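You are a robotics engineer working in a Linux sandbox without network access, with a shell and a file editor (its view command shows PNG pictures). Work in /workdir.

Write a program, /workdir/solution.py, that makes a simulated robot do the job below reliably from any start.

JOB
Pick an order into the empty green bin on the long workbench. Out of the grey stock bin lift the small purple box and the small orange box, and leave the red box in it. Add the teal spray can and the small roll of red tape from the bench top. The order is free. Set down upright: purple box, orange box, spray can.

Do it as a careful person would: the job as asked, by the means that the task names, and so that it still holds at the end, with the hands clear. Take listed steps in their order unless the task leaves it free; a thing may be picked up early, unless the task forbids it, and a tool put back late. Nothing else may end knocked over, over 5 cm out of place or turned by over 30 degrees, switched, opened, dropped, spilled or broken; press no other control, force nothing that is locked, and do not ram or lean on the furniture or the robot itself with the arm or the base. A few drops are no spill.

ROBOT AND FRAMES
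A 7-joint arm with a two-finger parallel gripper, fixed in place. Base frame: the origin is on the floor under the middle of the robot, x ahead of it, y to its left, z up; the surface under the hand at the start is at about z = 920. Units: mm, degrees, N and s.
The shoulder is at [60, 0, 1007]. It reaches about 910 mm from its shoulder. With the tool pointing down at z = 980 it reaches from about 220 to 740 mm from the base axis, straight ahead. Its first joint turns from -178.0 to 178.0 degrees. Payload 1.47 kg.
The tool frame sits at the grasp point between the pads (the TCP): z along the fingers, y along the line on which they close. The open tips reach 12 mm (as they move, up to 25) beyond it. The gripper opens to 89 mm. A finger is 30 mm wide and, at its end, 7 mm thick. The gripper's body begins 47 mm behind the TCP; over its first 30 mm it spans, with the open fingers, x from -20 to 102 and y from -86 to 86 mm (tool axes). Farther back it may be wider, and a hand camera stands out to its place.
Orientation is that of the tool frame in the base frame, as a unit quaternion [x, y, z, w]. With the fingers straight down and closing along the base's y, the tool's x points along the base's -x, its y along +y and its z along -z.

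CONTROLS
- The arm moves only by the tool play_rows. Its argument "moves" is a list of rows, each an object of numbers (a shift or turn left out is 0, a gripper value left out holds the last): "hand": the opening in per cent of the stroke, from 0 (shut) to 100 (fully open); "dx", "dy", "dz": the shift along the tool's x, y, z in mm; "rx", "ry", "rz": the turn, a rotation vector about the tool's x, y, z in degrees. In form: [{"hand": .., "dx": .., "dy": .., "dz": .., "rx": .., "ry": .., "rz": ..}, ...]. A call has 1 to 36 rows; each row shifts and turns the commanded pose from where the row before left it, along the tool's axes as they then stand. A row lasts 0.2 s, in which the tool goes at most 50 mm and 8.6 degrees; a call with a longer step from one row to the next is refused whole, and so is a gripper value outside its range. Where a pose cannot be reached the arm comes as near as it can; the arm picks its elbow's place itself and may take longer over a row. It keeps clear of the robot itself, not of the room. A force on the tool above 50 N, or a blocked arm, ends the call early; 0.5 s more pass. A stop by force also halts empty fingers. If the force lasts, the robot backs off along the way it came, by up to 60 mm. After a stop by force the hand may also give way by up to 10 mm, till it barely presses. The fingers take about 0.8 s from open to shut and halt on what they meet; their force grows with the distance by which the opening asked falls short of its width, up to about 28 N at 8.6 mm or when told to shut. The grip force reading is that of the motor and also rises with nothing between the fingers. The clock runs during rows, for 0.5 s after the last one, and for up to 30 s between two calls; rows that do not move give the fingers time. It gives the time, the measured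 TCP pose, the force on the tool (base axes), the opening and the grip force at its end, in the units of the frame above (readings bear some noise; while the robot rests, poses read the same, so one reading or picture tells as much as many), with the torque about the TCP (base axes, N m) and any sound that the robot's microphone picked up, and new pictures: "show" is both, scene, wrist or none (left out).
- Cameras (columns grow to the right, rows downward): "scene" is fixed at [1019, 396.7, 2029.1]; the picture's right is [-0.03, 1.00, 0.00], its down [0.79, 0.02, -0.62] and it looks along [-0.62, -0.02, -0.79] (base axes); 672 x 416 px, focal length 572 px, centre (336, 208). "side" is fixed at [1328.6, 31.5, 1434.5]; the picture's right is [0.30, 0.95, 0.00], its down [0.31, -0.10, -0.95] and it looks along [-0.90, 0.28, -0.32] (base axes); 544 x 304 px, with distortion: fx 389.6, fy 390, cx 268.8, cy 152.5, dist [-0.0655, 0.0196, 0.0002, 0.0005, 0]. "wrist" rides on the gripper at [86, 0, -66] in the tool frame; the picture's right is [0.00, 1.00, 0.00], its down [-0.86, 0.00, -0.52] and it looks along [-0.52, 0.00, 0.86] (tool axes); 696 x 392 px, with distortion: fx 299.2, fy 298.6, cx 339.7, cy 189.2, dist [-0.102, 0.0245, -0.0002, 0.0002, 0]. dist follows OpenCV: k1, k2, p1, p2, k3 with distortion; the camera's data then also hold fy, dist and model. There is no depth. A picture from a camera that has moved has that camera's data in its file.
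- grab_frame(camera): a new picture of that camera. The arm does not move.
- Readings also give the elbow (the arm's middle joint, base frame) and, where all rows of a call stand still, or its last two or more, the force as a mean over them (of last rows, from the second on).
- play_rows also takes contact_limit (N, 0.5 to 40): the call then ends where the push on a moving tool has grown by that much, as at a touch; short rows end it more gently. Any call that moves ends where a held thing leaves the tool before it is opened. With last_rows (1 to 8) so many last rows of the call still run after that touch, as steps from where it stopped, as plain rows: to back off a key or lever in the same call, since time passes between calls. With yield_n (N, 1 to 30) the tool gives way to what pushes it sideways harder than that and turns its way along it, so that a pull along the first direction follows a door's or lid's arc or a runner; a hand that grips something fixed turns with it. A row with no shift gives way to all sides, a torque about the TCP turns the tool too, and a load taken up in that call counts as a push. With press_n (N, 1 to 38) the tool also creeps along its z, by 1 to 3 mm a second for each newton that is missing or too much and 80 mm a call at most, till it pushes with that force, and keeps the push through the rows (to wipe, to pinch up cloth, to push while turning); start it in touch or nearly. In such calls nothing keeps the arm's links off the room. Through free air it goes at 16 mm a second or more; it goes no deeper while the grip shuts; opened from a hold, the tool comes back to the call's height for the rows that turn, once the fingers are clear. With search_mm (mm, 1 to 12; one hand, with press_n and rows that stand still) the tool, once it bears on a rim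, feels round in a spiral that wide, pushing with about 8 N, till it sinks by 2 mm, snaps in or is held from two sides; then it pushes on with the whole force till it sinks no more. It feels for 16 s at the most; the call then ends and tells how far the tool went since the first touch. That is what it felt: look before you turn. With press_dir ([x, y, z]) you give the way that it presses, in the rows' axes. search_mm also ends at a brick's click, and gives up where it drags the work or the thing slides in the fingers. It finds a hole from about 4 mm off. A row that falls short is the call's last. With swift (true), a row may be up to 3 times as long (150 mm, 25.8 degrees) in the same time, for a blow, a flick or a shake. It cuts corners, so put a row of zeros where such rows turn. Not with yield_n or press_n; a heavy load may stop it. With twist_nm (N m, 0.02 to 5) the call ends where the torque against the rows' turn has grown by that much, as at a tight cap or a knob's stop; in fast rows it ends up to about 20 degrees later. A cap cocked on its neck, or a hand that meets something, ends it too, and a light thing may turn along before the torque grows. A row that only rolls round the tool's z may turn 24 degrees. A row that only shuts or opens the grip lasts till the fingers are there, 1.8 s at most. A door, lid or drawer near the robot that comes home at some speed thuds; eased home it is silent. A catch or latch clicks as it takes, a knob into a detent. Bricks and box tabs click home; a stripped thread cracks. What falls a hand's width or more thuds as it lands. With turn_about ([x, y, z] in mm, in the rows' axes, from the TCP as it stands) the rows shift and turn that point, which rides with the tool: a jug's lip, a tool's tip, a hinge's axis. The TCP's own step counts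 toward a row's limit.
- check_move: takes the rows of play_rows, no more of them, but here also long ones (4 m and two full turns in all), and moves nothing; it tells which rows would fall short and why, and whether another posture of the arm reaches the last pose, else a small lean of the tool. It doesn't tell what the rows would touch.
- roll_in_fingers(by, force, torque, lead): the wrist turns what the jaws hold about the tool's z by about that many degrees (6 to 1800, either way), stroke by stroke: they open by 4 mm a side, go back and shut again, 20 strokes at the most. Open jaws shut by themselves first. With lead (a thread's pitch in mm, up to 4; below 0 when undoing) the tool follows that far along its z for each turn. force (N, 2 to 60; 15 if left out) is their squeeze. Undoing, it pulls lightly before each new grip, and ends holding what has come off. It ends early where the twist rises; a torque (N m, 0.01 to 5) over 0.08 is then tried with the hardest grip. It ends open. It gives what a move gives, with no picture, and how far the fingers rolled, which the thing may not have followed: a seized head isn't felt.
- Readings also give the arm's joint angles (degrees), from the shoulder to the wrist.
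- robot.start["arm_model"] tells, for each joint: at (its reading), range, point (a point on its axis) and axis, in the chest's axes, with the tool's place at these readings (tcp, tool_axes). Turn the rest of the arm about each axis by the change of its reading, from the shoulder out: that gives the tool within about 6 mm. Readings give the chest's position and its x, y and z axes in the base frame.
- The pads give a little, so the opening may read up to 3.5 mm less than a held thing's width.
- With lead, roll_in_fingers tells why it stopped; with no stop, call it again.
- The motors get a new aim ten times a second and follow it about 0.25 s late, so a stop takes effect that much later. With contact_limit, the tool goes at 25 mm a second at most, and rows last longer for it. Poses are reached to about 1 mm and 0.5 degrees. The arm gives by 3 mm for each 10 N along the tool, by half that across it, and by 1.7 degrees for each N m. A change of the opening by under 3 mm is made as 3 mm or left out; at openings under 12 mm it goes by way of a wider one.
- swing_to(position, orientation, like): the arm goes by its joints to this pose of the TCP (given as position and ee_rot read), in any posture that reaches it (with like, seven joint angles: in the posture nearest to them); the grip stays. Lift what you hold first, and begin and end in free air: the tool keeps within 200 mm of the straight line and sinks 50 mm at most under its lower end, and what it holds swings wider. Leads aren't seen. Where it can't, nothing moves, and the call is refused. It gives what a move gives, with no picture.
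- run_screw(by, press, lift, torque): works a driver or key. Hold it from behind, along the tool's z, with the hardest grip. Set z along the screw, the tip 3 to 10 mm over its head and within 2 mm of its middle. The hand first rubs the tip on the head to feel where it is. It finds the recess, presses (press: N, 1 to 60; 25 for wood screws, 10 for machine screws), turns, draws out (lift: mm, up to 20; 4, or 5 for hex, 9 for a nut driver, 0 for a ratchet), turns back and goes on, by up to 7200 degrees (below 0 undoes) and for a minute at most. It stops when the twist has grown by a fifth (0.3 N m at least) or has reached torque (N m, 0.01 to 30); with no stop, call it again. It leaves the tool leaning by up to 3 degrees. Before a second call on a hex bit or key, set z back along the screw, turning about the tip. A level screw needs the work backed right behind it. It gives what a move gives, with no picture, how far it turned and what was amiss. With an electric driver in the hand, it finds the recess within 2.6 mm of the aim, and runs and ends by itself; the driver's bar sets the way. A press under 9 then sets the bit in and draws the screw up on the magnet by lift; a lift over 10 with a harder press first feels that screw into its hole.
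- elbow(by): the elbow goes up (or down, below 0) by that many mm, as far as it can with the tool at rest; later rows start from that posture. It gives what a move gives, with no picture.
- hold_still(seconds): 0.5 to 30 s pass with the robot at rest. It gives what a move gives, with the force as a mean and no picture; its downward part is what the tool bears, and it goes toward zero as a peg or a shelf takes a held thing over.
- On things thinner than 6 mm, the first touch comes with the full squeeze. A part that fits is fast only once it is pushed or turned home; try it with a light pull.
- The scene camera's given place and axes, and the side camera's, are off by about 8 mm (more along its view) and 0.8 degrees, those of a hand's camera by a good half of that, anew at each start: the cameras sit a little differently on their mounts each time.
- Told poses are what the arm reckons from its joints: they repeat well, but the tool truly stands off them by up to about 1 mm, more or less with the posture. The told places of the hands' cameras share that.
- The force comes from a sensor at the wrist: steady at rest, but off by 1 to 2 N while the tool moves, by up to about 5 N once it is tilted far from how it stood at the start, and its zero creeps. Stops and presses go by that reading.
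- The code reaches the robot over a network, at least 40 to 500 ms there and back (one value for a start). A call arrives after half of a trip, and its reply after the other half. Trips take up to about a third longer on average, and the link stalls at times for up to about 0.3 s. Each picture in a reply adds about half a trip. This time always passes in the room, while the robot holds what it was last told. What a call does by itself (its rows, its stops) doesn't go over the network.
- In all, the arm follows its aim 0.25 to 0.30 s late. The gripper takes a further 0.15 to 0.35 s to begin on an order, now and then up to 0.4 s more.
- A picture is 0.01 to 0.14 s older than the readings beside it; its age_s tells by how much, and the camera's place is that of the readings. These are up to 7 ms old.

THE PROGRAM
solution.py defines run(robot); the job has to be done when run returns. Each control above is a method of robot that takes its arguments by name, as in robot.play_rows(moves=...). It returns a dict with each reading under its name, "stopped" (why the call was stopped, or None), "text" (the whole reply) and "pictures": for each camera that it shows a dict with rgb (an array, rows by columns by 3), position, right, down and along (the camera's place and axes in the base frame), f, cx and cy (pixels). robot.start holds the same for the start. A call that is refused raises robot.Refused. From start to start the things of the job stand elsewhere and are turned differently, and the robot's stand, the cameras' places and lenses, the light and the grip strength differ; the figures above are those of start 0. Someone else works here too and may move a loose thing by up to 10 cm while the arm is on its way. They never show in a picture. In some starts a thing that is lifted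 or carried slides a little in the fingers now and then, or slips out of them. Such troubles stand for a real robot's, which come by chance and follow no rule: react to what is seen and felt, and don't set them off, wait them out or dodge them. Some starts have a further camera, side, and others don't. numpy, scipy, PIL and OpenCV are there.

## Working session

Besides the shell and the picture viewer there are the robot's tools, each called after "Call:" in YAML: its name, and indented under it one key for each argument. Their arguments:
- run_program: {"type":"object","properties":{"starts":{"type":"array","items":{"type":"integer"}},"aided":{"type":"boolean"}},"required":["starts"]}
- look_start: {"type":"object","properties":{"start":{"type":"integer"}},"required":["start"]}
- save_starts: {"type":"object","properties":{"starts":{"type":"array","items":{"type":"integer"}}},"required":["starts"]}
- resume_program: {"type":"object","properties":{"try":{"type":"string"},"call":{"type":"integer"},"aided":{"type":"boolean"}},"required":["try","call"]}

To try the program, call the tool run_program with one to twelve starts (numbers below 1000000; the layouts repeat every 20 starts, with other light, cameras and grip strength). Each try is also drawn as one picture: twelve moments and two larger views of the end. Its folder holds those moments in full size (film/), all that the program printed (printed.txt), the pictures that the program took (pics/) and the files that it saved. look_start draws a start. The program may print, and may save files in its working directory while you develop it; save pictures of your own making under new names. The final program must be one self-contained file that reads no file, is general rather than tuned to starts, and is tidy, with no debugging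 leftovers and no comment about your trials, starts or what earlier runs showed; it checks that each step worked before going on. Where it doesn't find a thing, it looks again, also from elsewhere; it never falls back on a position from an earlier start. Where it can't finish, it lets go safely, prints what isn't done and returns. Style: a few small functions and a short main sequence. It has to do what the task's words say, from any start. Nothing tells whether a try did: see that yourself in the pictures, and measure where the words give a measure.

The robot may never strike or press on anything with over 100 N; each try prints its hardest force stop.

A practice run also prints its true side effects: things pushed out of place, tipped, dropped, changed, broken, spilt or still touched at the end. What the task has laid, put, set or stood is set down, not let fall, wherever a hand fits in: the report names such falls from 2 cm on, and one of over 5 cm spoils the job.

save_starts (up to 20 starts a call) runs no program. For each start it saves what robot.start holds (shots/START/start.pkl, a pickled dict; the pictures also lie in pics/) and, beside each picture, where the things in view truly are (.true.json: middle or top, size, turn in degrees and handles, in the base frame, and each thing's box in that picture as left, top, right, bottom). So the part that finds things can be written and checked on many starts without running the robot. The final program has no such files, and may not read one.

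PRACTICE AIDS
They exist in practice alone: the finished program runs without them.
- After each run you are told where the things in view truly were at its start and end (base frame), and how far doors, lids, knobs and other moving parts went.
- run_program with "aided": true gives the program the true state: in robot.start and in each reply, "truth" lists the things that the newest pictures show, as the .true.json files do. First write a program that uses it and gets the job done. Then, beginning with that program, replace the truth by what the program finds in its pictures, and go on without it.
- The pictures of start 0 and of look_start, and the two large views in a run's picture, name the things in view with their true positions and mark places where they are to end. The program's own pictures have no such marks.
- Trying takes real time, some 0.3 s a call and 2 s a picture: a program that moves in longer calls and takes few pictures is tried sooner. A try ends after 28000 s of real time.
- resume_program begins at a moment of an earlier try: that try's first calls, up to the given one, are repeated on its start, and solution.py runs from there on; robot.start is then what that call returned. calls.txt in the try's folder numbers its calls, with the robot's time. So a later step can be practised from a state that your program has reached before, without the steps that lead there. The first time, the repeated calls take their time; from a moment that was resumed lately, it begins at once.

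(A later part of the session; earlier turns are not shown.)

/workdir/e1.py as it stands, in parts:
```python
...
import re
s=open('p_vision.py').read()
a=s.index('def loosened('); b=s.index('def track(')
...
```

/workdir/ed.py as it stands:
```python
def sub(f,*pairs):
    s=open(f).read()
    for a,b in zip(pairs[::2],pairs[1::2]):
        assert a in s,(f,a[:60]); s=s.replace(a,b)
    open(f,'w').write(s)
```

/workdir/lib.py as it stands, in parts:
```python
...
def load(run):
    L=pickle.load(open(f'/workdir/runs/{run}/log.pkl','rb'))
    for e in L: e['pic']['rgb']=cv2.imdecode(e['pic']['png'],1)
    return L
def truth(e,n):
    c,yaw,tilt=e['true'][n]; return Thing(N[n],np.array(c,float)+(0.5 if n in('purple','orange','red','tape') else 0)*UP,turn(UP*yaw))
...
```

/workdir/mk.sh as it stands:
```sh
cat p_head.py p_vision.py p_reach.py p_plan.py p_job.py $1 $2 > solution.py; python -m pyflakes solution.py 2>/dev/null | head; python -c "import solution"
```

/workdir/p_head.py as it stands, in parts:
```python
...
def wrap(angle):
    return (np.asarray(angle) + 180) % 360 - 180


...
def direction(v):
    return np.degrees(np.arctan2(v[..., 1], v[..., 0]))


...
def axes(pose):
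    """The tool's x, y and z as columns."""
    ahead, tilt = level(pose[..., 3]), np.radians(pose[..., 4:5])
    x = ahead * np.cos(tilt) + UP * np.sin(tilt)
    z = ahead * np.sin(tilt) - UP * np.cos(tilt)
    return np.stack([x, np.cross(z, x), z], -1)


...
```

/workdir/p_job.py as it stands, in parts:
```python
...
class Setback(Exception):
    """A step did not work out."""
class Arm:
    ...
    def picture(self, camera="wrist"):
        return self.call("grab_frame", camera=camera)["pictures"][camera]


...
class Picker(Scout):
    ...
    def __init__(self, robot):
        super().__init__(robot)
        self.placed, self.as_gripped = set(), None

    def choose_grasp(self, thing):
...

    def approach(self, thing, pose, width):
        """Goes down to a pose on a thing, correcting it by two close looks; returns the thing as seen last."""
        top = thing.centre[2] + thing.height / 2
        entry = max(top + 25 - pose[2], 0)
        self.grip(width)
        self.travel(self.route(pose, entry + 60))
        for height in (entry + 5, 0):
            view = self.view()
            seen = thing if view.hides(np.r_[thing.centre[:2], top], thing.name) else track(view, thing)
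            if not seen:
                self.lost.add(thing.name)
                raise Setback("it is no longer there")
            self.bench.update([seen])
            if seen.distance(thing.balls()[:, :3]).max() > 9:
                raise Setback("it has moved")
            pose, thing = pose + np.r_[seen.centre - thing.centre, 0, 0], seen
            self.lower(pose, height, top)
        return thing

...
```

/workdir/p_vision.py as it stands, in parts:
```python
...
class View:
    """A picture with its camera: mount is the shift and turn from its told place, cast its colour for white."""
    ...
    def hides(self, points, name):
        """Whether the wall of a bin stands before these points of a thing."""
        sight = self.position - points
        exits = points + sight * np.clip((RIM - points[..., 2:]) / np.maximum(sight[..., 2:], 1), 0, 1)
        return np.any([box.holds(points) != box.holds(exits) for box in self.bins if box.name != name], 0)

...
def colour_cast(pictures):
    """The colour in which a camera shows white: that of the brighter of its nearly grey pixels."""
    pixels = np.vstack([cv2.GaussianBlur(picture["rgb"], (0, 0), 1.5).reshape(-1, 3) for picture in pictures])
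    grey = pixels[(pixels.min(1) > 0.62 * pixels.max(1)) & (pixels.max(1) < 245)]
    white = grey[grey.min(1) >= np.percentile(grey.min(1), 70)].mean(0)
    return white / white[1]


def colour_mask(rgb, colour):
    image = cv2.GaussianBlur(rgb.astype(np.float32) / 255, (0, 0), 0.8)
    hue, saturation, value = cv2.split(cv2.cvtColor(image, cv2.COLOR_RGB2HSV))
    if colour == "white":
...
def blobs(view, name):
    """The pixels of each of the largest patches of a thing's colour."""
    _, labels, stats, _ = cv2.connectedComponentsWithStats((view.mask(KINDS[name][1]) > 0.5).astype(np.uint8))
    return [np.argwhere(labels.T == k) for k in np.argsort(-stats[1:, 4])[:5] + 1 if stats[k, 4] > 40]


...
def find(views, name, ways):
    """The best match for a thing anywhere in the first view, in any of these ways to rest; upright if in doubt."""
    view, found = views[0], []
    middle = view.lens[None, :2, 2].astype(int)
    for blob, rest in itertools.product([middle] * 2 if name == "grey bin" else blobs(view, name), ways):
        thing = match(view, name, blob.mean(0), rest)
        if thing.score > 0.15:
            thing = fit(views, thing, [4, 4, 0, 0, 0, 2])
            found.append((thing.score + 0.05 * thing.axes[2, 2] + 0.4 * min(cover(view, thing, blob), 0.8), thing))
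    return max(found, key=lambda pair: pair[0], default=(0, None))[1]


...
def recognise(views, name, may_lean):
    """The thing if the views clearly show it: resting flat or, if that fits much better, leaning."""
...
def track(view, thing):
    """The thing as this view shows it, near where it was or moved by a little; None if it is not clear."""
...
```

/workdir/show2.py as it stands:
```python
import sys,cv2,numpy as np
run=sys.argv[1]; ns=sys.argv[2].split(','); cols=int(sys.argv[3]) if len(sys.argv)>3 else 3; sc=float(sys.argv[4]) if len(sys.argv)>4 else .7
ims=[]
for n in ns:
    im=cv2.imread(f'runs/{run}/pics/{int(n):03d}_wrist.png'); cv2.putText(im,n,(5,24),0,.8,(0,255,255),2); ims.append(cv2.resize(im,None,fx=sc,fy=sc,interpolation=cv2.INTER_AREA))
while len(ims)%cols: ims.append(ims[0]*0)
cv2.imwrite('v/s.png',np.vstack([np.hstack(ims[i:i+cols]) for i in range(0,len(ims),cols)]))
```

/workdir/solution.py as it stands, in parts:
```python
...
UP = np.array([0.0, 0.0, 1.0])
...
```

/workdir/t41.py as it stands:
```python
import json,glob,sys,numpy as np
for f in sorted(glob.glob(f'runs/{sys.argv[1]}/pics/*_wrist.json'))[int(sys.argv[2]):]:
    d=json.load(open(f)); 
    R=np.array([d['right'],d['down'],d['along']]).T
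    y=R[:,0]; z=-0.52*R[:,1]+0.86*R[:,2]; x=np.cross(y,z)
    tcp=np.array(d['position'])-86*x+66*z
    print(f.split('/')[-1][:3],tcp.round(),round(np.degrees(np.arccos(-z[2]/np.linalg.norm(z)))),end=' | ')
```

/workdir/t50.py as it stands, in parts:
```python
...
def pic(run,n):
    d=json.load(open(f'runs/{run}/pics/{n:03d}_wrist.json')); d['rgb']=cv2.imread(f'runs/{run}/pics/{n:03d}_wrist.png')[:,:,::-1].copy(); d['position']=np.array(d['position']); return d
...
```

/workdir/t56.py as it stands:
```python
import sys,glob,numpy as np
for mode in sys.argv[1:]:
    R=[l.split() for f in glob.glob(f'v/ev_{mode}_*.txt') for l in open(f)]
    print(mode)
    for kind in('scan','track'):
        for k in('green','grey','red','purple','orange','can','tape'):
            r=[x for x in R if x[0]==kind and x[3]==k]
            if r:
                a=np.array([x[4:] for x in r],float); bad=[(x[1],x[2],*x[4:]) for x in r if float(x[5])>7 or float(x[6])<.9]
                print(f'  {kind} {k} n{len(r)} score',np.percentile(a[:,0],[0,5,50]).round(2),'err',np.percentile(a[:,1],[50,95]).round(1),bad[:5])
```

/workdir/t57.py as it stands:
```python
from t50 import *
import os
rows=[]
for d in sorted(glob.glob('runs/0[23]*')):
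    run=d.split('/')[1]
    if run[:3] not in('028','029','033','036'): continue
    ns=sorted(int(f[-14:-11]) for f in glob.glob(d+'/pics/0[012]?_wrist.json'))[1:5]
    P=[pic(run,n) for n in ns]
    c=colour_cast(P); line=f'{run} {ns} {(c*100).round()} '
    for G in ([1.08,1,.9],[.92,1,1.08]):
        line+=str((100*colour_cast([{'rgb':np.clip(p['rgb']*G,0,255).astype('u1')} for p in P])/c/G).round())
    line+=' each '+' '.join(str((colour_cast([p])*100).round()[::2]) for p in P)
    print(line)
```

```bash
cd /workdir; export OMP_NUM_THREADS=1; python - <<'E'
from ed import sub
sub('p_vision.py','''    pixels = np.vstack([cv2.GaussianBlur(picture["rgb"], (0, 0), 1.5).reshape(-1, 3) for picture in pictures])
    grey = pixels[(pixels.min(1) > 0.62 * pixels.max(1)) & (pixels.max(1) < 245)]
    white = grey[grey.min(1) >= np.percentile(grey.min(1), 70)].mean(0)
    return white / white[1]
''','''    pixels = np.vstack([cv2.GaussianBlur(picture["rgb"], (0, 0), 1.5).reshape(-1, 3) for picture in pictures])
    pixels, cast = pixels[pixels.max(1) < 245], np.ones(3)
    for greyness in (0.65, 0.75, 0.8, 0.8):
        balanced = pixels / cast
        grey = pixels[balanced.min(1) > greyness * balanced.max(1)]
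        white = grey[grey[:, 1] >= np.percentile(grey[:, 1], 50)].mean(0)
        cast = white / white[1]
    return cast
''')
E
python t57.py | cut -c1-12,28-200
```

```text
028_start115 [102. 100.  95.] [100. 100. 100.][100. 100. 100.] each [101.  97.] [103.  94.] [103.  95.] [102.  96.]
028_start116 [101. 100.  94.] [ 99. 100. 100.][116. 100.  78.] each [100.  95.] [102.  92.] [103.  92.] [102.  93.]
028_start117 [ 97. 100.  98.] [100. 100. 100.][100. 100. 100.] each [97. 99.] [98. 96.] [97. 97.] [97. 98.]
028_start118 [ 95. 100.  96.] [100. 100. 100.][100. 100. 100.] each [95. 97.] [96. 94.] [96. 95.] [95. 96.]
029_start200 [ 99. 100.  97.] [ 99. 100. 100.][100. 100.  99.] each [98. 97.] [99. 96.] [98. 97.] [98. 98.]
029_start201 [101. 100.  98.] [100. 100. 100.][100. 100. 100.] each [100. 100.] [102.  96.] [101.  98.] [101.  98.]
029_start202 [102. 100.  93.] [100. 100. 100.][100. 100. 100.] each [102.  94.] [102.  92.] [103.  92.] [101.  94.]
029_start203 [ 99. 100.  95.] [100. 100. 100.][100. 100. 100.] each [98. 96.] [100.  94.] [99. 95.] [99. 95.]
029_start204 [ 97. 100. 102.] [ 99. 100. 100.][100. 100.  99.] each [ 97. 103.] [104.  92.] [115.  79.] [ 97. 102.]
029_start205 [ 99. 100.  95.] [100. 100. 100.][100. 100.  99.] each [113.  77.] [98. 95.] [99. 94.] [99. 94.]
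029_start206 [106. 100.  83.] [ 87. 100. 123.][102. 100.  96.] each [ 92. 103.] [107.  82.] [110.  79.] [ 93. 102.]
029_start207 [101. 100.  94.] [100. 100. 100.][100. 100. 100.] each [101.  96.] [102.  93.] [101.  94.] [101.  95.]
029_start208 [100. 100.  96.] [100. 100. 100.][100. 100. 100.] each [100.  97.] [101.  95.] [100.  96.] [100.  96.]
029_start209 [106. 100.  96.] [100. 100. 100.][100. 100. 100.] each [105.  97.] [106.  95.] [107.  95.] [105.  97.]
033_start211 [104. 100.  95.] [100. 100. 100.][100. 100. 100.] each [103.  96.] [104.  93.] [104.  94.] [103.  95.]
033_start212 [ 98. 100.  98.] [100. 100. 100.][100. 100. 100.] each [98. 99.] [98. 96.] [98. 97.] [97. 98.]
033_start213 [102. 100.  94.] [100. 100. 100.][100. 100. 100.] each [102.  95.] [102.  93.] [102.  94.] [101.  95.]
033_start214 [103. 100.  92.] [100. 100. 100.][100. 100. 100.] each [102.  94.] [104.  90.] [104.  90.] [102.  92.]
033_start219 [101. 100.  91.] [100. 100. 100.][100. 100. 100.] each [100.  92.] [102.  89.] [101.  91.] [101.  91.]
033_start221 [ 96. 100.  99.] [100. 100. 100.][100. 100. 100.] each [ 96. 101.] [97. 97.] [97. 98.] [96. 99.]
033_start222 [ 98. 100. 100.] [100. 100. 100.][100. 100. 100.] each [ 97. 102.] [ 98. 100.] [116.  78.] [ 97. 101.]
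033_start223 [ 96. 100. 101.] [100. 100. 100.][100. 100. 100.] each [ 96. 101.] [96. 99.] [ 96. 101.] [ 96. 101.]
033_start226 [101. 100.  97.] [ 99. 100. 100.][100. 100.  99.] each [101.  98.] [102.  96.] [102.  96.] [101.  98.]
033_start227 [ 97. 100.  95.] [100. 100. 100.][100. 100. 100.] each [97. 97.] [98. 93.] [97. 95.] [97. 95.]
033_start230 [100. 100.  93.] [100. 100. 100.][100. 100. 100.] each [99. 94.] [100.  92.] [101.  92.] [99. 94.]
033_start235] [102. 100.  96.] [100. 100. 100.][100. 100. 100.] each [101.  98.] [103.  95.] [103.  96.] [102.  96.]
036_start240 [ 95. 100.  99.] [100. 100. 100.][100. 100. 100.] each [ 95. 100.] [96. 97.] [95. 98.] [95. 99.]
036_start241 [100. 100.  95.] [100. 100. 100.][100. 100. 100.] each [99. 97.] [101.  93.] [100.  95.] [100.  95.]
036_start242 [102. 100.  98.] [100. 100. 100.][100. 100.  99.] each [101. 100.] [102.  97.] [104.  96.] [102.  99.]
036_start243 [102. 100.  95.] [100. 100. 100.][100. 100. 100.] each [102.  96.] [102.  93.] [102.  94.] [102.  95.]
036_start244 [103. 100.  94.] [100. 100. 100.][100. 100. 100.] each [103.  96.] [104.  92.] [104.  94.] [103.  94.]
036_start245 [ 97. 100.  98.] [100. 100. 100.][100. 100. 100.] each [113.  79.] [97. 98.] [97. 98.] [102.  92.]
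036_start246 [112. 100.  89.] [100. 100. 100.][100. 100. 100.] each [112.  90.] [112.  87.] [113.  88.] [111.  89.]
036_start247 [ 99. 100.  98.] [100. 100. 100.][100. 100.  99.] each [ 98. 100.] [100.  97.] [99. 98.] [99. 99.]
036_start248 [103. 100.  95.] [100. 100. 100.][100. 100. 100.] each [103.  96.] [104.  94.] [104.  95.] [103.  95.]
036_start249 [102. 100.  95.] [100. 100. 100.][100. 100. 100.] each [102.  96.] [103.  94.] [104.  93.] [102.  95.]
036_start250 [103. 100.  94.] [100. 100. 100.][100. 100. 100.] each [103.  96.] [104.  92.] [105.  92.] [103.  94.]
036_start251 [ 99. 100.  96.] [100. 100. 100.][100. 100. 100.] each [99. 97.] [100.  95.] [100.  96.] [99. 97.]
```

```bash
cd /workdir; export OMP_NUM_THREADS=1; cat > t58.py <<'E'
from t50 import *
def px(P): 
    p=np.vstack([cv2.GaussianBlur(x["rgb"], (0, 0), 1.5).reshape(-1, 3) for x in P])[::7].astype('f4'); return p
def A(p):
    g=p[(p.min(1)>0.62*p.max(1))&(p.max(1)<245)]; w=g[g.min(1)>=np.percentile(g.min(1),70)].mean(0); return w/w[1]
def B(p,q=90):
    p=p[p.max(1)<245]; w=np.median(p[p.min(1)>=np.percentile(p.min(1),q)],0); return w/w[1]
def C(p):
    p=p[p.max(1)<245]; g=p[p.min(1)>=np.percentile(p.min(1),85)]; w=np.percentile(g/g[:,1:2],[30,50,70],axis=0).diagonal(); return w
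def D(p):
    p=p[p.max(1)<245]; w=np.median(p[p[:,2]>=np.percentile(p[:,2],90)],0); return w/w[1]
F={'A':A,'B90':B,'B95':lambda p:B(p,95),'C':C,'D':D}
inv={k:[] for k in F}; val={k:[] for k in F}
for d in sorted(glob.glob('runs/0[23]*')):
    run=d.split('/')[1]
    if run[:3] not in('028','029','033','036'): continue
    ns=sorted(int(f[-14:-11]) for f in glob.glob(d+'/pics/0[012]?_wrist.json'))[1:5]
    p=px([pic(run,n) for n in ns])
    for k,f in F.items():
        c=f(p); val[k].append(c)
        for G in ([1.08,1,.9],[.92,1,1.08]): inv[k].append(abs(f(np.clip(p*G,0,255))/c/G-1).max())
    if run[-3:] in('206','246','204','116'): print(run,[(f(p)*100).round()[::2] for f in F.values()])
for k in F: print(k,np.percentile(inv[k],[50,90,100])*100,(np.mean(val[k],0)*100),(np.std(val[k],0)*100))
out=pickle.load(open('hues.pkl','rb'))
E
python t58.py
```

```text
028_start116 [array([103.,  92.], dtype=float32), array([104.,  91.], dtype=float32), array([101.,  93.], dtype=float32), array([100.,  96.]), array([102.,  93.], dtype=float32)]
029_start204 [array([100.,  98.], dtype=float32), array([ 97., 102.], dtype=float32), array([ 98., 100.], dtype=float32), array([ 97., 101.]), array([ 97., 102.], dtype=float32)]
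029_start206 [array([98., 95.], dtype=float32), array([ 95., 100.], dtype=float32), array([ 93., 101.], dtype=float32), array([ 92., 102.]), array([ 93., 104.], dtype=float32)]
036_start246 [array([111.,  89.], dtype=float32), array([111.,  89.], dtype=float32), array([112.,  89.], dtype=float32), array([111.,  89.]), array([112.,  89.], dtype=float32)]
A [1.3 3.7 6.4] [100.6 100.   95.5] [3.  0.  2.3]
B90 [0.5 1.4 4.4] [100.3 100.   95.9] [3.3 0.  2.8]
B95 [0.6 1.1 7.3] [100.2 100.   95.8] [3.3 0.  2.7]
C [0.2 0.8 3.8] [ 99.5 100.   96.5] [3.3 0.  2.7]
D [0.5 1.1 5.9] [100.2 100.   96.1] [3.4 0.  3. ]
```

```bash
cd /workdir; export OMP_NUM_THREADS=1; python - <<'E'
from ed import sub
sub('p_vision.py','''    pixels, cast = pixels[pixels.max(1) < 245], np.ones(3)
    for greyness in (0.65, 0.75, 0.8, 0.8):
        balanced = pixels / cast
        grey = pixels[balanced.min(1) > greyness * balanced.max(1)]
        white = grey[grey[:, 1] >= np.percentile(grey[:, 1], 50)].mean(0)
        cast = white / white[1]
    return cast
''','''    pixels = pixels[pixels.max(1) < 245]
    white = np.median(pixels[pixels.min(1) >= np.percentile(pixels.min(1), 90)], 0)
    return white / white[1]
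''','that of the brighter of its nearly grey pixels.','that of its palest pixels that are not burnt out.')
sub('p_job.py','''        self.placed, self.as_gripped = set(), None
''','''        self.placed, self.missed_at, self.as_gripped = set(), [], None
''','''    def approach(self, thing, pose, width):
''','''    def close_look(self, thing):
        """The thing as seen from close by; as last scanned if it is hidden, or was missed here and found again."""
        view = self.view()
        if view.hides(thing.centre + UP * thing.height / 2, thing.name):
            return thing
        seen = track(view, thing)
        if seen or any(np.linalg.norm(thing.centre - spot) < 10 for spot in self.missed_at):
            return seen or thing
        self.missed_at.append(thing.centre)
        self.lost.add(thing.name)
        raise Setback("it is no longer there")

    def approach(self, thing, pose, width):
''','''            view = self.view()
            seen = thing if view.hides(np.r_[thing.centre[:2], top], thing.name) else track(view, thing)
            if not seen:
                self.lost.add(thing.name)
                raise Setback("it is no longer there")
''','''            seen = self.close_look(thing)
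''')
E
sh mk.sh; awk 'length>120' solution.py; (for m in same cool; do python t55.py 0 $m > v/ev_${m}_0.txt; done) & (for m in same cool; do python t55.py 1 $m > v/ev_${m}_1.txt; done); wait; python t56.py same cool
```

```text
same
  scan green n31 score [0.68 0.7  0.81] err [1.7 2.6] []
  scan grey n29 score [0.66 0.77 0.84] err [1.5 2.8] []
  scan red n29 score [0.66 0.69 0.76] err [1.5 2.5] []
  scan purple n37 score [0.73 0.76 0.8 ] err [1.5 2.7] []
  scan orange n29 score [0.6  0.62 0.69] err [1.9 3.2] []
  scan can n32 score [0.61 0.62 0.78] err [1.6 3.4] []
  scan tape n32 score [0.85 0.86 0.88] err [1.4 2.6] []
  track purple n62 score [0.55 0.63 0.72] err [1.8 4. ] []
  track orange n57 score [0.61 0.63 0.73] err [1.8 3.6] []
  track can n51 score [0.43 0.47 0.6 ] err [1.8 3.2] []
  track tape n67 score [0.   0.   0.77] err [  1.9 999. ] [('022_start30', '96', '0', '999', '0'), ('021_start39', '89', '0', '999', '0'), ('021_start39', '91', '0', '999', '0'), ('021_start21', '80', '0', '999', '0'), ('021_start43', '93', '0', '999', '0')]
cool
  scan green n31 score [0.5  0.7  0.82] err [1.6 2.8] [('022_start32', '18', '0.5', '12.4', '1.0')]
  scan grey n29 score [0.69 0.74 0.84] err [1.4 2.8] []
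  scan red n29 score [0.66 0.69 0.76] err [1.5 2.6] []
  scan purple n37 score [0.73 0.76 0.79] err [1.6 2.6] []
  scan orange n29 score [0.6  0.62 0.68] err [2.  3.2] []
  scan can n32 score [0.61 0.62 0.78] err [1.6 3.4] []
  scan tape n32 score [0.83 0.85 0.88] err [1.4 2.5] []
  track purple n62 score [0.56 0.64 0.72] err [1.9 4. ] []
  track orange n57 score [0.61 0.63 0.73] err [1.7 3.7] []
  track can n51 score [0.42 0.48 0.61] err [1.8 3.4] []
  track tape n67 score [0.   0.   0.77] err [  1.9 999. ] [('022_start30', '96', '0', '999', '0'), ('021_start39', '89', '0', '999', '0'), ('021_start39', '91', '0', '999', '0'), ('021_start21', '80', '0', '999', '0'), ('021_start43', '93', '0', '999', '0')]
```

```bash
cd /workdir; export OMP_NUM_THREADS=1; cat > t59.py <<'E'
from lib import *
part=int(sys.argv[1]); reps=int(sys.argv[2])
runs=[]; seen=set()
for f in sorted(glob.glob('runs/*/log.pkl'))[::-1]:
    run=f.split('/')[1]; s=int(run.split('start')[1])
    if s in seen or run<'014' or run[:3] in('023','024','025','026','032','034','035'): continue
    seen.add(s); runs.append(run)
n=0;bad=[]
for run in runs[part::2]:
    L=[e for e in load(run) if e['cam']=='wrist']
    cast=colour_cast([e['pic'] for e in L if e['tag'].startswith('survey')][:4])
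    S=[e for e in L if e['tag']=='scan_green'][:5]
    if len(S)<5: continue
    views=[View(e['pic'],e['mount'],cast) for e in S]; tr=truth(S[0],'green')
    for r in range(reps):
        t=recognise(views,'green bin',False); n+=1
        er=np.linalg.norm((t.centre-tr.centre)[:2]) if t else 999
        if er>6: bad.append((run,round(er),t and round(t.score,2),t and round(float(wrap(2*(direction(t.axes[:,0])-direction(tr.axes[:,0])))/2))))
print(n,bad)
E
time (python t59.py 0 12 & python t59.py 1 12; wait)
```

```text
156 []
168 []
real	0m43.196s
user	1m18.389s
sys	0m0.825s
```

```bash
cd /workdir; export OMP_NUM_THREADS=1; sed -e "s/    cast=colour_cast/    for e in L: e['pic']['rgb']=np.clip(e['pic']['rgb']*[.92,1,1.08],0,255).astype('u1')\n    cast=colour_cast/" t59.py > t60.py; time (python t60.py 0 20 & python t60.py 1 20; wait); python t59.py 0 40 & python t59.py 1 40; wait
```

```text
260 [('019_start35', 78, np.float64(0.46), 0)]
280 []
520 [('030_start203', 9, np.float64(0.5), 0), ('022_start46', 11, np.float64(0.52), 0), ('022_start29', 24, np.float64(0.46), 0), ('021_start43', 999, None, None)]
560 [('027_start33', 19, np.float64(0.47), 0), ('022_start30', 23, np.float64(0.47), 0)]
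real	1m6.097s
user	2m5.852s
sys	0m0.865s
```

```bash
cd /workdir; export OMP_NUM_THREADS=1; python - <<'E'
from ed import sub
sub('p_vision.py','''    middle = view.lens[None, :2, 2].astype(int)
    for blob, rest in itertools.product([middle] * 2 if name == "grey bin" else blobs(view, name), ways):
''','''    patches = [view.lens[None, :2, 2].astype(int)] if name == "grey bin" else blobs(view, name)
    for blob, rest, _ in itertools.product(patches, ways, range(3 if "bin" in name else 1)):
''')
E
sh mk.sh; awk 'length>120' solution.py; cp solution.py sol_037.py; python t59.py 0 15 & python t59.py 1 15; wait
```

```text
195 []
210 []
```

Call:
run_program:
  starts: [246,252,253,254,255,256,257,258,259,262]

```text
start 246: the program ran to its end; ended at 405 s after 262 calls; force stops 0; side effects: none; picture: runs/038_start246/film.png
truly, at the start (base frame, mm): rivets box middle [170.0, 495.0, 965.0], turned -135.0 degrees; green parts bin top [378.0, 169.0, 923.0], turned -133.0 degrees; wall anchors box middle [71.0, 594.0, 965.0], turned -135.0 degrees; starting fluid spray can middle [778.0, 549.0, 1020.0], turned -85.0 degrees; electrical tape roll middle [296.0, 419.0, 929.0], turned 173.0 degrees; parts bin middle [148.0, 573.0, 980.0], turned -135.0 degrees; roofing nails box middle [184.0, 608.0, 965.0], turned -135.0 degrees; parts bin middle [378.0, 169.0, 980.0], turned -133.0 degrees; duct tape roll middle [423.0, 706.0, 1211.0], turned -45.0 degrees
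truly, at the end (base frame, mm): rivets box middle [304.0, 191.0, 965.0], turned -133.0 degrees; green parts bin top [378.0, 169.0, 923.0], turned -133.0 degrees; wall anchors box middle [406.0, 96.0, 965.0], turned -133.0 degrees; starting fluid spray can middle [421.0, 205.0, 1023.0], turned -47.0 degrees; electrical tape roll middle [360.0, 150.0, 932.0], turned 130.0 degrees; parts bin middle [378.0, 169.0, 980.0], turned -133.0 degrees
tape: it has moved
spray can: it slid in the fingers

start 252: the program ran to its end; ended at 378 s after 231 calls; force stops 0; side effects: none; picture: runs/038_start252/film.png
truly, at the start (base frame, mm): rivets box middle [134.0, 530.0, 965.0], turned -135.0 degrees; green parts bin top [389.0, 290.0, 923.0], turned -135.0 degrees; wall anchors box middle [35.0, 629.0, 965.0], turned -135.0 degrees; starting fluid spray can middle [461.0, 516.0, 1020.0], turned 8.0 degrees; electrical tape roll middle [140.0, 363.0, 929.0], turned 60.0 degrees; parts bin middle [389.0, 290.0, 980.0], turned -135.0 degrees; duct tape roll middle [387.0, 741.0, 1211.0], turned -45.0 degrees; parts bin middle [113.0, 608.0, 980.0], turned -135.0 degrees; roofing nails box middle [148.0, 643.0, 965.0], turned -135.0 degrees; marking spray can middle [711.0, 469.0, 1020.0], turned 39.0 degrees; quart floor paint can middle [588.0, 621.0, 981.0], turned 21.0 degrees
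truly, at the end (base frame, mm): rivets box middle [315.0, 315.0, 965.0], turned -135.0 degrees; green parts bin top [389.0, 290.0, 923.0], turned -135.0 degrees; wall anchors box middle [413.0, 213.0, 965.0], turned -134.0 degrees; starting fluid spray can middle [423.0, 325.0, 1023.0], turned 0.0 degrees; electrical tape roll middle [370.0, 270.0, 932.0], turned 144.0 degrees; parts bin middle [389.0, 290.0, 980.0], turned -135.0 degrees
tape: it has moved

start 253: the program ran to its end; ended at 418 s after 254 calls; force stops 0; side effects: none; picture: runs/038_start253/film.png
truly, at the start (base frame, mm): rivets box middle [170.0, 495.0, 965.0], turned -135.0 degrees; green parts bin top [483.0, 96.0, 923.0], turned 53.0 degrees; wall anchors box middle [71.0, 594.0, 965.0], turned -135.0 degrees; starting fluid spray can middle [452.0, 487.0, 1020.0], turned 157.0 degrees; electrical tape roll middle [303.0, 402.0, 929.0], turned 51.0 degrees; parts bin middle [148.0, 573.0, 980.0], turned -135.0 degrees; roofing nails box middle [184.0, 608.0, 965.0], turned -135.0 degrees; duct tape roll middle [423.0, 706.0, 1211.0], turned -45.0 degrees
truly, at the end (base frame, mm): rivets box middle [405.0, 111.0, 965.0], turned -128.0 degrees; green parts bin top [483.0, 96.0, 923.0], turned 53.0 degrees; wall anchors box middle [517.0, 25.0, 965.0], turned -127.0 degrees; starting fluid spray can middle [486.0, 158.0, 1023.0], turned 173.0 degrees; electrical tape roll middle [469.0, 78.0, 932.0], turned 49.0 degrees; parts bin middle [483.0, 96.0, 980.0], turned 53.0 degrees
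spray can: it slipped out of the hand

start 254: the program ran to its end; ended at 343 s after 220 calls; force stops 0; side effects: none; picture: runs/038_start254/film.png
truly, at the start (base frame, mm): rivets box middle [99.0, 495.0, 965.0], turned -135.0 degrees; green parts bin top [334.0, 275.0, 923.0], turned -61.0 degrees; wall anchors box middle [0.0, 594.0, 965.0], turned -135.0 degrees; starting fluid spray can middle [663.0, 301.0, 1020.0], turned -119.0 degrees; electrical tape roll middle [84.0, 316.0, 929.0], turned -35.0 degrees; parts bin middle [334.0, 275.0, 980.0], turned -61.0 degrees; duct tape roll middle [352.0, 706.0, 1211.0], turned -45.0 degrees; parts bin middle [78.0, 573.0, 980.0], turned -135.0 degrees; roofing nails box middle [113.0, 608.0, 965.0], turned -135.0 degrees; quart floor paint can middle [553.0, 585.0, 981.0], turned 21.0 degrees; marking spray can middle [676.0, 434.0, 1020.0], turned 39.0 degrees; friction tape roll middle [385.0, 738.0, 1211.0], turned -45.0 degrees; quart varnish can middle [465.0, 681.0, 981.0], turned -17.0 degrees; emery cloth roll middle [417.0, 771.0, 1211.0], turned -45.0 degrees
truly, at the end (base frame, mm): rivets box middle [412.0, 277.0, 965.0], turned -61.0 degrees; green parts bin top [334.0, 275.0, 923.0], turned -61.0 degrees; wall anchors box middle [260.0, 223.0, 965.0], turned -151.0 degrees; starting fluid spray can middle [311.0, 316.0, 1023.0], turned -103.0 degrees; electrical tape roll middle [344.0, 254.0, 932.0], turned -64.0 degrees; parts bin middle [334.0, 275.0, 980.0], turned -61.0 degrees

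start 255: the program ran to its end; ended at 450 s after 271 calls; force stops 0; side effects: none; picture: runs/038_start255/film.png
truly, at the start (base frame, mm): rivets box middle [205.0, 460.0, 965.0], turned -135.0 degrees; green parts bin top [489.0, 266.0, 923.0], turned 120.0 degrees; wall anchors box middle [106.0, 559.0, 965.0], turned -135.0 degrees; starting fluid spray can middle [720.0, 461.0, 1020.0], turned 68.0 degrees; electrical tape roll middle [206.0, 275.0, 929.0], turned 162.0 degrees; parts bin middle [489.0, 266.0, 980.0], turned 120.0 degrees; duct tape roll middle [458.0, 670.0, 1211.0], turned -45.0 degrees; parts bin middle [184.0, 537.0, 980.0], turned -135.0 degrees
truly, at the end (base frame, mm): rivets box middle [413.0, 236.0, 965.0], turned -150.0 degrees; green parts bin top [489.0, 265.0, 923.0], turned 120.0 degrees; wall anchors box middle [562.0, 326.0, 965.0], turned -151.0 degrees; starting fluid spray can middle [516.0, 225.0, 1023.0], turned 63.0 degrees; electrical tape roll middle [480.0, 291.0, 932.0], turned 116.0 degrees; parts bin middle [489.0, 265.0, 980.0], turned 120.0 degrees; duct tape roll middle [458.0, 670.0, 1211.0], turned -45.0 degrees; marking spray can middle [782.0, 399.0, 1020.0], turned 39.0 degrees
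tape: it slipped out of the hand
tape: it slipped out of the hand

start 256: the program ran to its end; ended at 1052 s after 607 calls; force stops 1, the hardest at 50 N; side effects: none; picture: runs/038_start256/film.png
truly, at the start (base frame, mm): rivets box middle [134.0, 460.0, 965.0], turned -135.0 degrees; green parts bin top [389.0, 219.0, 923.0], turned -135.0 degrees; wall anchors box middle [35.0, 559.0, 965.0], turned -135.0 degrees; starting fluid spray can middle [530.0, 354.0, 1020.0], turned 55.0 degrees; electrical tape roll middle [152.0, 235.0, 929.0], turned 45.0 degrees; parts bin middle [389.0, 219.0, 980.0], turned -135.0 degrees; duct tape roll middle [387.0, 670.0, 1211.0], turned -45.0 degrees; parts bin middle [113.0, 537.0, 980.0], turned -135.0 degrees; roofing nails box middle [148.0, 573.0, 965.0], turned -135.0 degrees; friction tape roll middle [420.0, 703.0, 1211.0], turned -45.0 degrees
truly, at the end (base frame, mm): rivets box middle [314.0, 243.0, 965.0], turned -135.0 degrees; green parts bin top [389.0, 219.0, 923.0], turned -135.0 degrees; wall anchors box middle [414.0, 146.0, 965.0], turned -135.0 degrees; starting fluid spray can middle [427.0, 254.0, 1023.0], turned -75.0 degrees; electrical tape roll middle [372.0, 204.0, 932.0], turned 13.0 degrees; parts bin middle [389.0, 219.0, 980.0], turned -135.0 degrees
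truly, parts that move: first caster wheel turns from 0 (shut) to 360 (open) degrees: -0 at the start, -0 to -0 on the way, -0 at the end; second caster wheel turns from 0 (shut) to 360 (open) degrees: 0 at the start, 0 to 0 on the way, 0 at the end
spray can: it slipped out of the hand
spray can: it slipped out of the hand
spray can: it slipped out of the hand
spray can: it slipped out of the hand
spray can: stopped in row 15: the force on the tool passed its limit at 50 N (the readings are from after the stop); the commanded pose is now the measured one

start 257: the program ran to its end; ended at 437 s after 216 calls; force stops 0; side effects: none; picture: runs/038_start257/film.png
truly, at the start (base frame, mm): rivets box middle [99.0, 566.0, 965.0], turned -135.0 degrees; green parts bin top [279.0, 349.0, 923.0], turned -46.0 degrees; wall anchors box middle [0.0, 665.0, 965.0], turned -135.0 degrees; starting fluid spray can middle [419.0, 545.0, 1020.0], turned -161.0 degrees; electrical tape roll middle [37.0, 423.0, 929.0], turned -126.0 degrees; parts bin middle [78.0, 643.0, 980.0], turned -135.0 degrees; roofing nails box middle [113.0, 679.0, 965.0], turned -135.0 degrees; parts bin middle [279.0, 349.0, 980.0], turned -46.0 degrees
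truly, at the end (base frame, mm): rivets box middle [255.0, 275.0, 965.0], turned -47.0 degrees; green parts bin top [279.0, 349.0, 923.0], turned -46.0 degrees; wall anchors box middle [353.0, 403.0, 965.0], turned -137.0 degrees; starting fluid spray can middle [245.0, 382.0, 1023.0], turned -159.0 degrees; electrical tape roll middle [298.0, 333.0, 932.0], turned -137.0 degrees; parts bin middle [279.0, 349.0, 980.0], turned -46.0 degrees

start 258: the program ran to its end; ended at 349 s after 209 calls; force stops 0; side effects: none; picture: runs/038_start258/film.png
truly, at the start (base frame, mm): rivets box middle [134.0, 530.0, 965.0], turned -135.0 degrees; green parts bin top [392.0, 262.0, 923.0], turned 154.0 degrees; wall anchors box middle [35.0, 629.0, 965.0], turned -135.0 degrees; starting fluid spray can middle [632.0, 423.0, 1020.0], turned 133.0 degrees; electrical tape roll middle [195.0, 396.0, 929.0], turned -168.0 degrees; parts bin middle [392.0, 262.0, 980.0], turned 154.0 degrees
truly, at the end (base frame, mm): rivets box middle [341.0, 196.0, 965.0], turned -116.0 degrees; green parts bin top [392.0, 262.0, 923.0], turned 154.0 degrees; wall anchors box middle [417.0, 351.0, 965.0], turned -116.0 degrees; starting fluid spray can middle [436.0, 239.0, 1023.0], turned 131.0 degrees; electrical tape roll middle [370.0, 277.0, 932.0], turned -152.0 degrees; parts bin middle [392.0, 262.0, 980.0], turned 154.0 degrees

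start 259: the program ran to its end; ended at 434 s after 229 calls; force stops 0; side effects: none; picture: runs/038_start259/film.png
truly, at the start (base frame, mm): rivets box middle [134.0, 601.0, 965.0], turned -135.0 degrees; green parts bin top [349.0, 377.0, 923.0], turned -40.0 degrees; wall anchors box middle [35.0, 700.0, 965.0], turned -135.0 degrees; starting fluid spray can middle [633.0, 472.0, 1020.0], turned 50.0 degrees; electrical tape roll middle [244.0, 494.0, 929.0], turned 136.0 degrees; parts bin middle [113.0, 679.0, 980.0], turned -135.0 degrees; parts bin middle [349.0, 377.0, 980.0], turned -40.0 degrees; roofing nails box middle [148.0, 714.0, 965.0], turned -135.0 degrees
truly, at the end (base frame, mm): rivets box middle [334.0, 300.0, 965.0], turned 140.0 degrees; green parts bin top [349.0, 377.0, 923.0], turned -40.0 degrees; wall anchors box middle [431.0, 430.0, 965.0], turned -130.0 degrees; starting fluid spray can middle [311.0, 406.0, 1023.0], turned 79.0 degrees; electrical tape roll middle [370.0, 362.0, 932.0], turned 96.0 degrees; parts bin middle [349.0, 377.0, 980.0], turned -40.0 degrees
tape: the grip missed

start 262: the program ran to its end; ended at 478 s after 285 calls; force stops 0; side effects: none; picture: runs/038_start262/film.png
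truly, at the start (base frame, mm): rivets box middle [99.0, 495.0, 965.0], turned -135.0 degrees; green parts bin top [435.0, 94.0, 923.0], turned 40.0 degrees; wall anchors box middle [0.0, 594.0, 965.0], turned -135.0 degrees; starting fluid spray can middle [660.0, 561.0, 953.0], turned 148.0 degrees; electrical tape roll middle [163.0, 349.0, 929.0], turned -123.0 degrees; parts bin middle [78.0, 573.0, 980.0], turned -135.0 degrees; duct tape roll middle [352.0, 706.0, 1211.0], turned -45.0 degrees; roofing nails box middle [113.0, 608.0, 965.0], turned -135.0 degrees; friction tape roll middle [385.0, 738.0, 1211.0], turned -45.0 degrees; parts bin middle [435.0, 94.0, 980.0], turned 40.0 degrees; quart floor paint can middle [553.0, 585.0, 981.0], turned 21.0 degrees; quart varnish can middle [465.0, 681.0, 981.0], turned -17.0 degrees; emery cloth roll middle [417.0, 771.0, 1211.0], turned -45.0 degrees; quart trim enamel can middle [368.0, 769.0, 981.0], turned -44.0 degrees; marking spray can middle [684.0, 429.0, 1020.0], turned 42.0 degrees
truly, at the end (base frame, mm): rivets box middle [363.0, 125.0, 965.0], turned -140.0 degrees; green parts bin top [435.0, 94.0, 923.0], turned 40.0 degrees; wall anchors box middle [453.0, 18.0, 965.0], turned -140.0 degrees; starting fluid spray can middle [476.0, 125.0, 1023.0], turned 142.0 degrees; electrical tape roll middle [415.0, 77.0, 932.0], turned 179.0 degrees; parts bin middle [435.0, 94.0, 980.0], turned 40.0 degrees
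truly, parts that move: first caster wheel turns from 0 (shut) to 360 (open) degrees: -0 at the start, -0 to -0 on the way, -0 at the end; second caster wheel turns from 0 (shut) to 360 (open) degrees: 0 at the start, 0 to 0 on the way, 0 at the end
```

View /workdir/runs/038_start256/film.png

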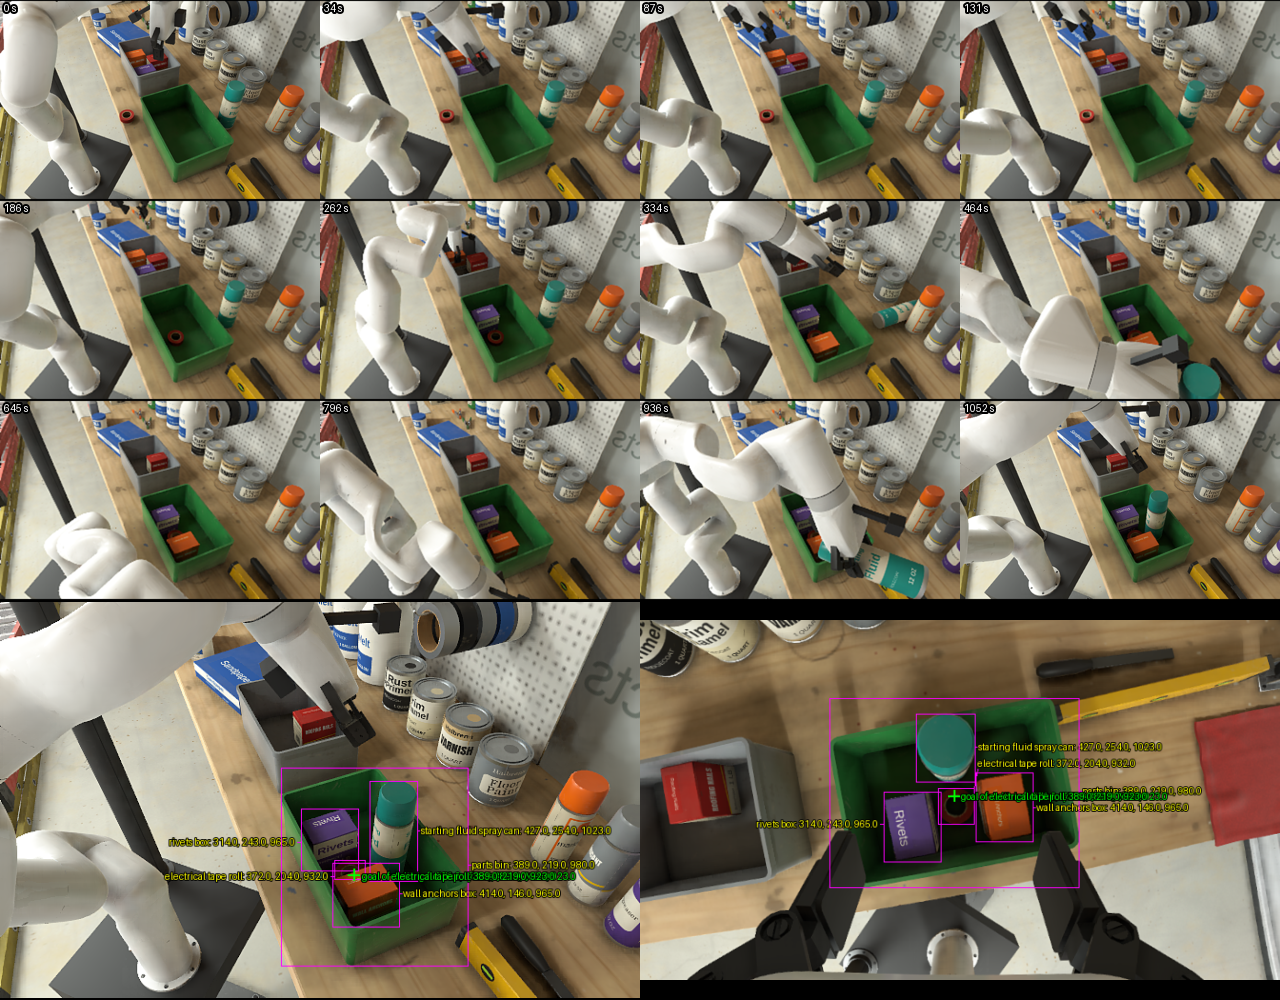

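```bash
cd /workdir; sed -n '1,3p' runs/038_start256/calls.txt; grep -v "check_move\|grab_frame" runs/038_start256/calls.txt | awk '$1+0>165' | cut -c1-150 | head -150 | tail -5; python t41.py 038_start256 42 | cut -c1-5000
```

```text
1 0.5 s grab_frame
2 0.8 s check_move
3 6.8 s play_rows
419 732.1 s play_rows
422 733.9 s play_rows
423 737.3 s play_rows
424 738.6 s play_rows
427 740.6 s play_rows
191 [ 379.  132. 1290.] 31 | 196 [ 469.  308. 1285.] 37 | 203 [ 516.  343. 1206.] 5 | 205 [ 531.  354. 1151.] 5 | 210 [ 533.  354. 1111.] 5 | 218 [ 376.  238. 1282.] 50 | 220 [ 398.  210. 1282.] 50 | 223 [ 355.  266. 1282.] 50 | 225 [ 349.  218. 1271.] 50 | 227 [ 403.  258. 1293.] 50 | 235 [ 601.  387. 1072.] 5 | 237 [ 615.  393. 1017.] 5 | 242 [612. 394. 977.] 5 | 247 [ 522.  -69. 1113.] 5 | 258 [ 521.  -63. 1289.] 31 | 269 [ 623.  -70. 1073.] 15 | 271 [ 625.  -69. 1017.] 15 | 275 [623. -69. 977.] 15 | 281 [ 440.  251. 1244.] 75 | 285 [ 437.  256. 1204.] 75 | 287 [ 438.  258. 1248.] 75 | 291 [ 437.  257. 1204.] 76 | 293 [ 437.  259. 1248.] 75 | 298 [ 563.  -68. 1245.] 76 | 308 [ 440.  -52. 1284.] 44 | 310 [ 435.  -87. 1284.] 44 | 312 [ 445.  -16. 1283.] 43 | 314 [ 406.  -47. 1276.] 44 | 316 [ 474.  -57. 1292.] 44 | 324 [ 746. -186. 1071.] 15 | 326 [ 758. -190. 1018.] 15 | 330 [ 756. -191.  976.] 15 | 336 [ 571.  -68. 1110.] 15 | 346 [ 491.  -63. 1290.] 31 | 358 [ 580.  -65. 1071.] 25 | 360 [ 609.  -69. 1017.] 25 | 364 [613. -66. 976.] 25 | 370 [ 427.  257. 1263.] 65 | 374 [ 427.  256. 1203.] 65 | 376 [ 426.  257. 1264.] 65 | 380 [ 427.  256. 1203.] 65 | 382 [ 427.  257. 1264.] 65 | 390 [ 442.  -24. 1284.] 43 | 392 [ 439.  -59. 1284.] 43 | 395 [ 444.   12. 1284.] 43 | 397 [ 407.  -21. 1276.] 43 | 399 [ 477.  -26. 1291.] 43 | 406 [ 780. -188. 1071.] 25 | 408 [ 801. -194. 1018.]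 25 | 413 [ 799. -195.  978.] 25 | 418 [ 571.  -69. 1114.] 25 | 429 [ 493.  -63. 1290.] 31 | 440 [ 581.  -66. 1072.] 25 | 442 [ 609.  -70. 1017.] 25 | 446 [611. -66. 976.] 25 | 452 [ 427.  256. 1264.] 66 | 456 [ 426.  257. 1215.] 66 | 458 [ 428.  257. 1281.] 66 | 462 [ 427.  257. 1215.] 66 | 464 [ 426.  258. 1277.] 65 | 469 [ 562.  -69. 1271.] 66 | 480 [ 359.  200. 1290.] 31 | 483 [ 519.  -64. 1290.] 31 | 487 [ 441.  -52. 1282.] 44 | 489 [ 435.  -86. 1284.] 44 | 491 [ 445.  -18. 1284.] 43 | 493 [ 406.  -47. 1276.] 43 | 495 [ 474.  -57. 1291.] 43 | 503 [ 476.  -68. 1072.] 29 | 506 [ 477.  -69. 1017.] 30 | 510 [476. -67. 982.] 30 | 518 [ 430.  -55. 1286.] 38 | 520 [ 425.  -88. 1286.] 38 | 522 [ 436.  -20. 1286.] 38 | 524 [ 396.  -49. 1281.] 38 | 526 [ 464.  -60. 1290.] 39 | 535 [ 541.    3. 1072.] 30 | 537 [ 536.    3. 1017.] 30 | 541 [536.   2. 983.] 30 | 557 [ 341.  184. 1290.] 31 | 560 [ 287.  218. 1290.] 31 | 563 [ 378.  132. 1289.] 31 | 567 [ 438.    2. 1284.] 41 | 569 [ 440.  -33. 1284.] 41 | 571 [ 439.   37. 1284.] 41 | 573 [ 405.    2. 1279.] 41 | 575 [ 474.    2. 1291.] 41 | 583 [ 524.    6. 1072.] 30 | 585 [ 524.    4. 1017.] 30 | 589 [520.   5. 989.] 30 | 595 [ 365.  218. 1204.] 60 | 599 [ 419.  255. 1070.] 60 | 601 [ 365.  217. 1204.] 60 | 605 [ 420.  254. 1070.] 60 | 607 [ 365.  216. 1203.] 60 | 612 [ 456.  -29. 1201.] 60 | 623 [ 357.  198. 1290.] 31 | 626 [ 461.  -35. 1290.] 31 | 633 [ 498.  -40. 1205.] 0 | 635 [ 498.  -40. 1151.] 0 | 639 [ 499.  -40. 1111.] 0 | 644 [ 424.  255. 1249.] 0 | 655 [ 394.  232. 1290.] 31 | 658 [ 358.  200. 1290.] 31 | 
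```

```bash
cd /workdir; python show2.py 038_start256 210,218,237,242,247,258,271,275,281,285,287,298,308,330,336,346,364,370,374,376,390,413,418,429 4 .55
```

```text
(no output)
```

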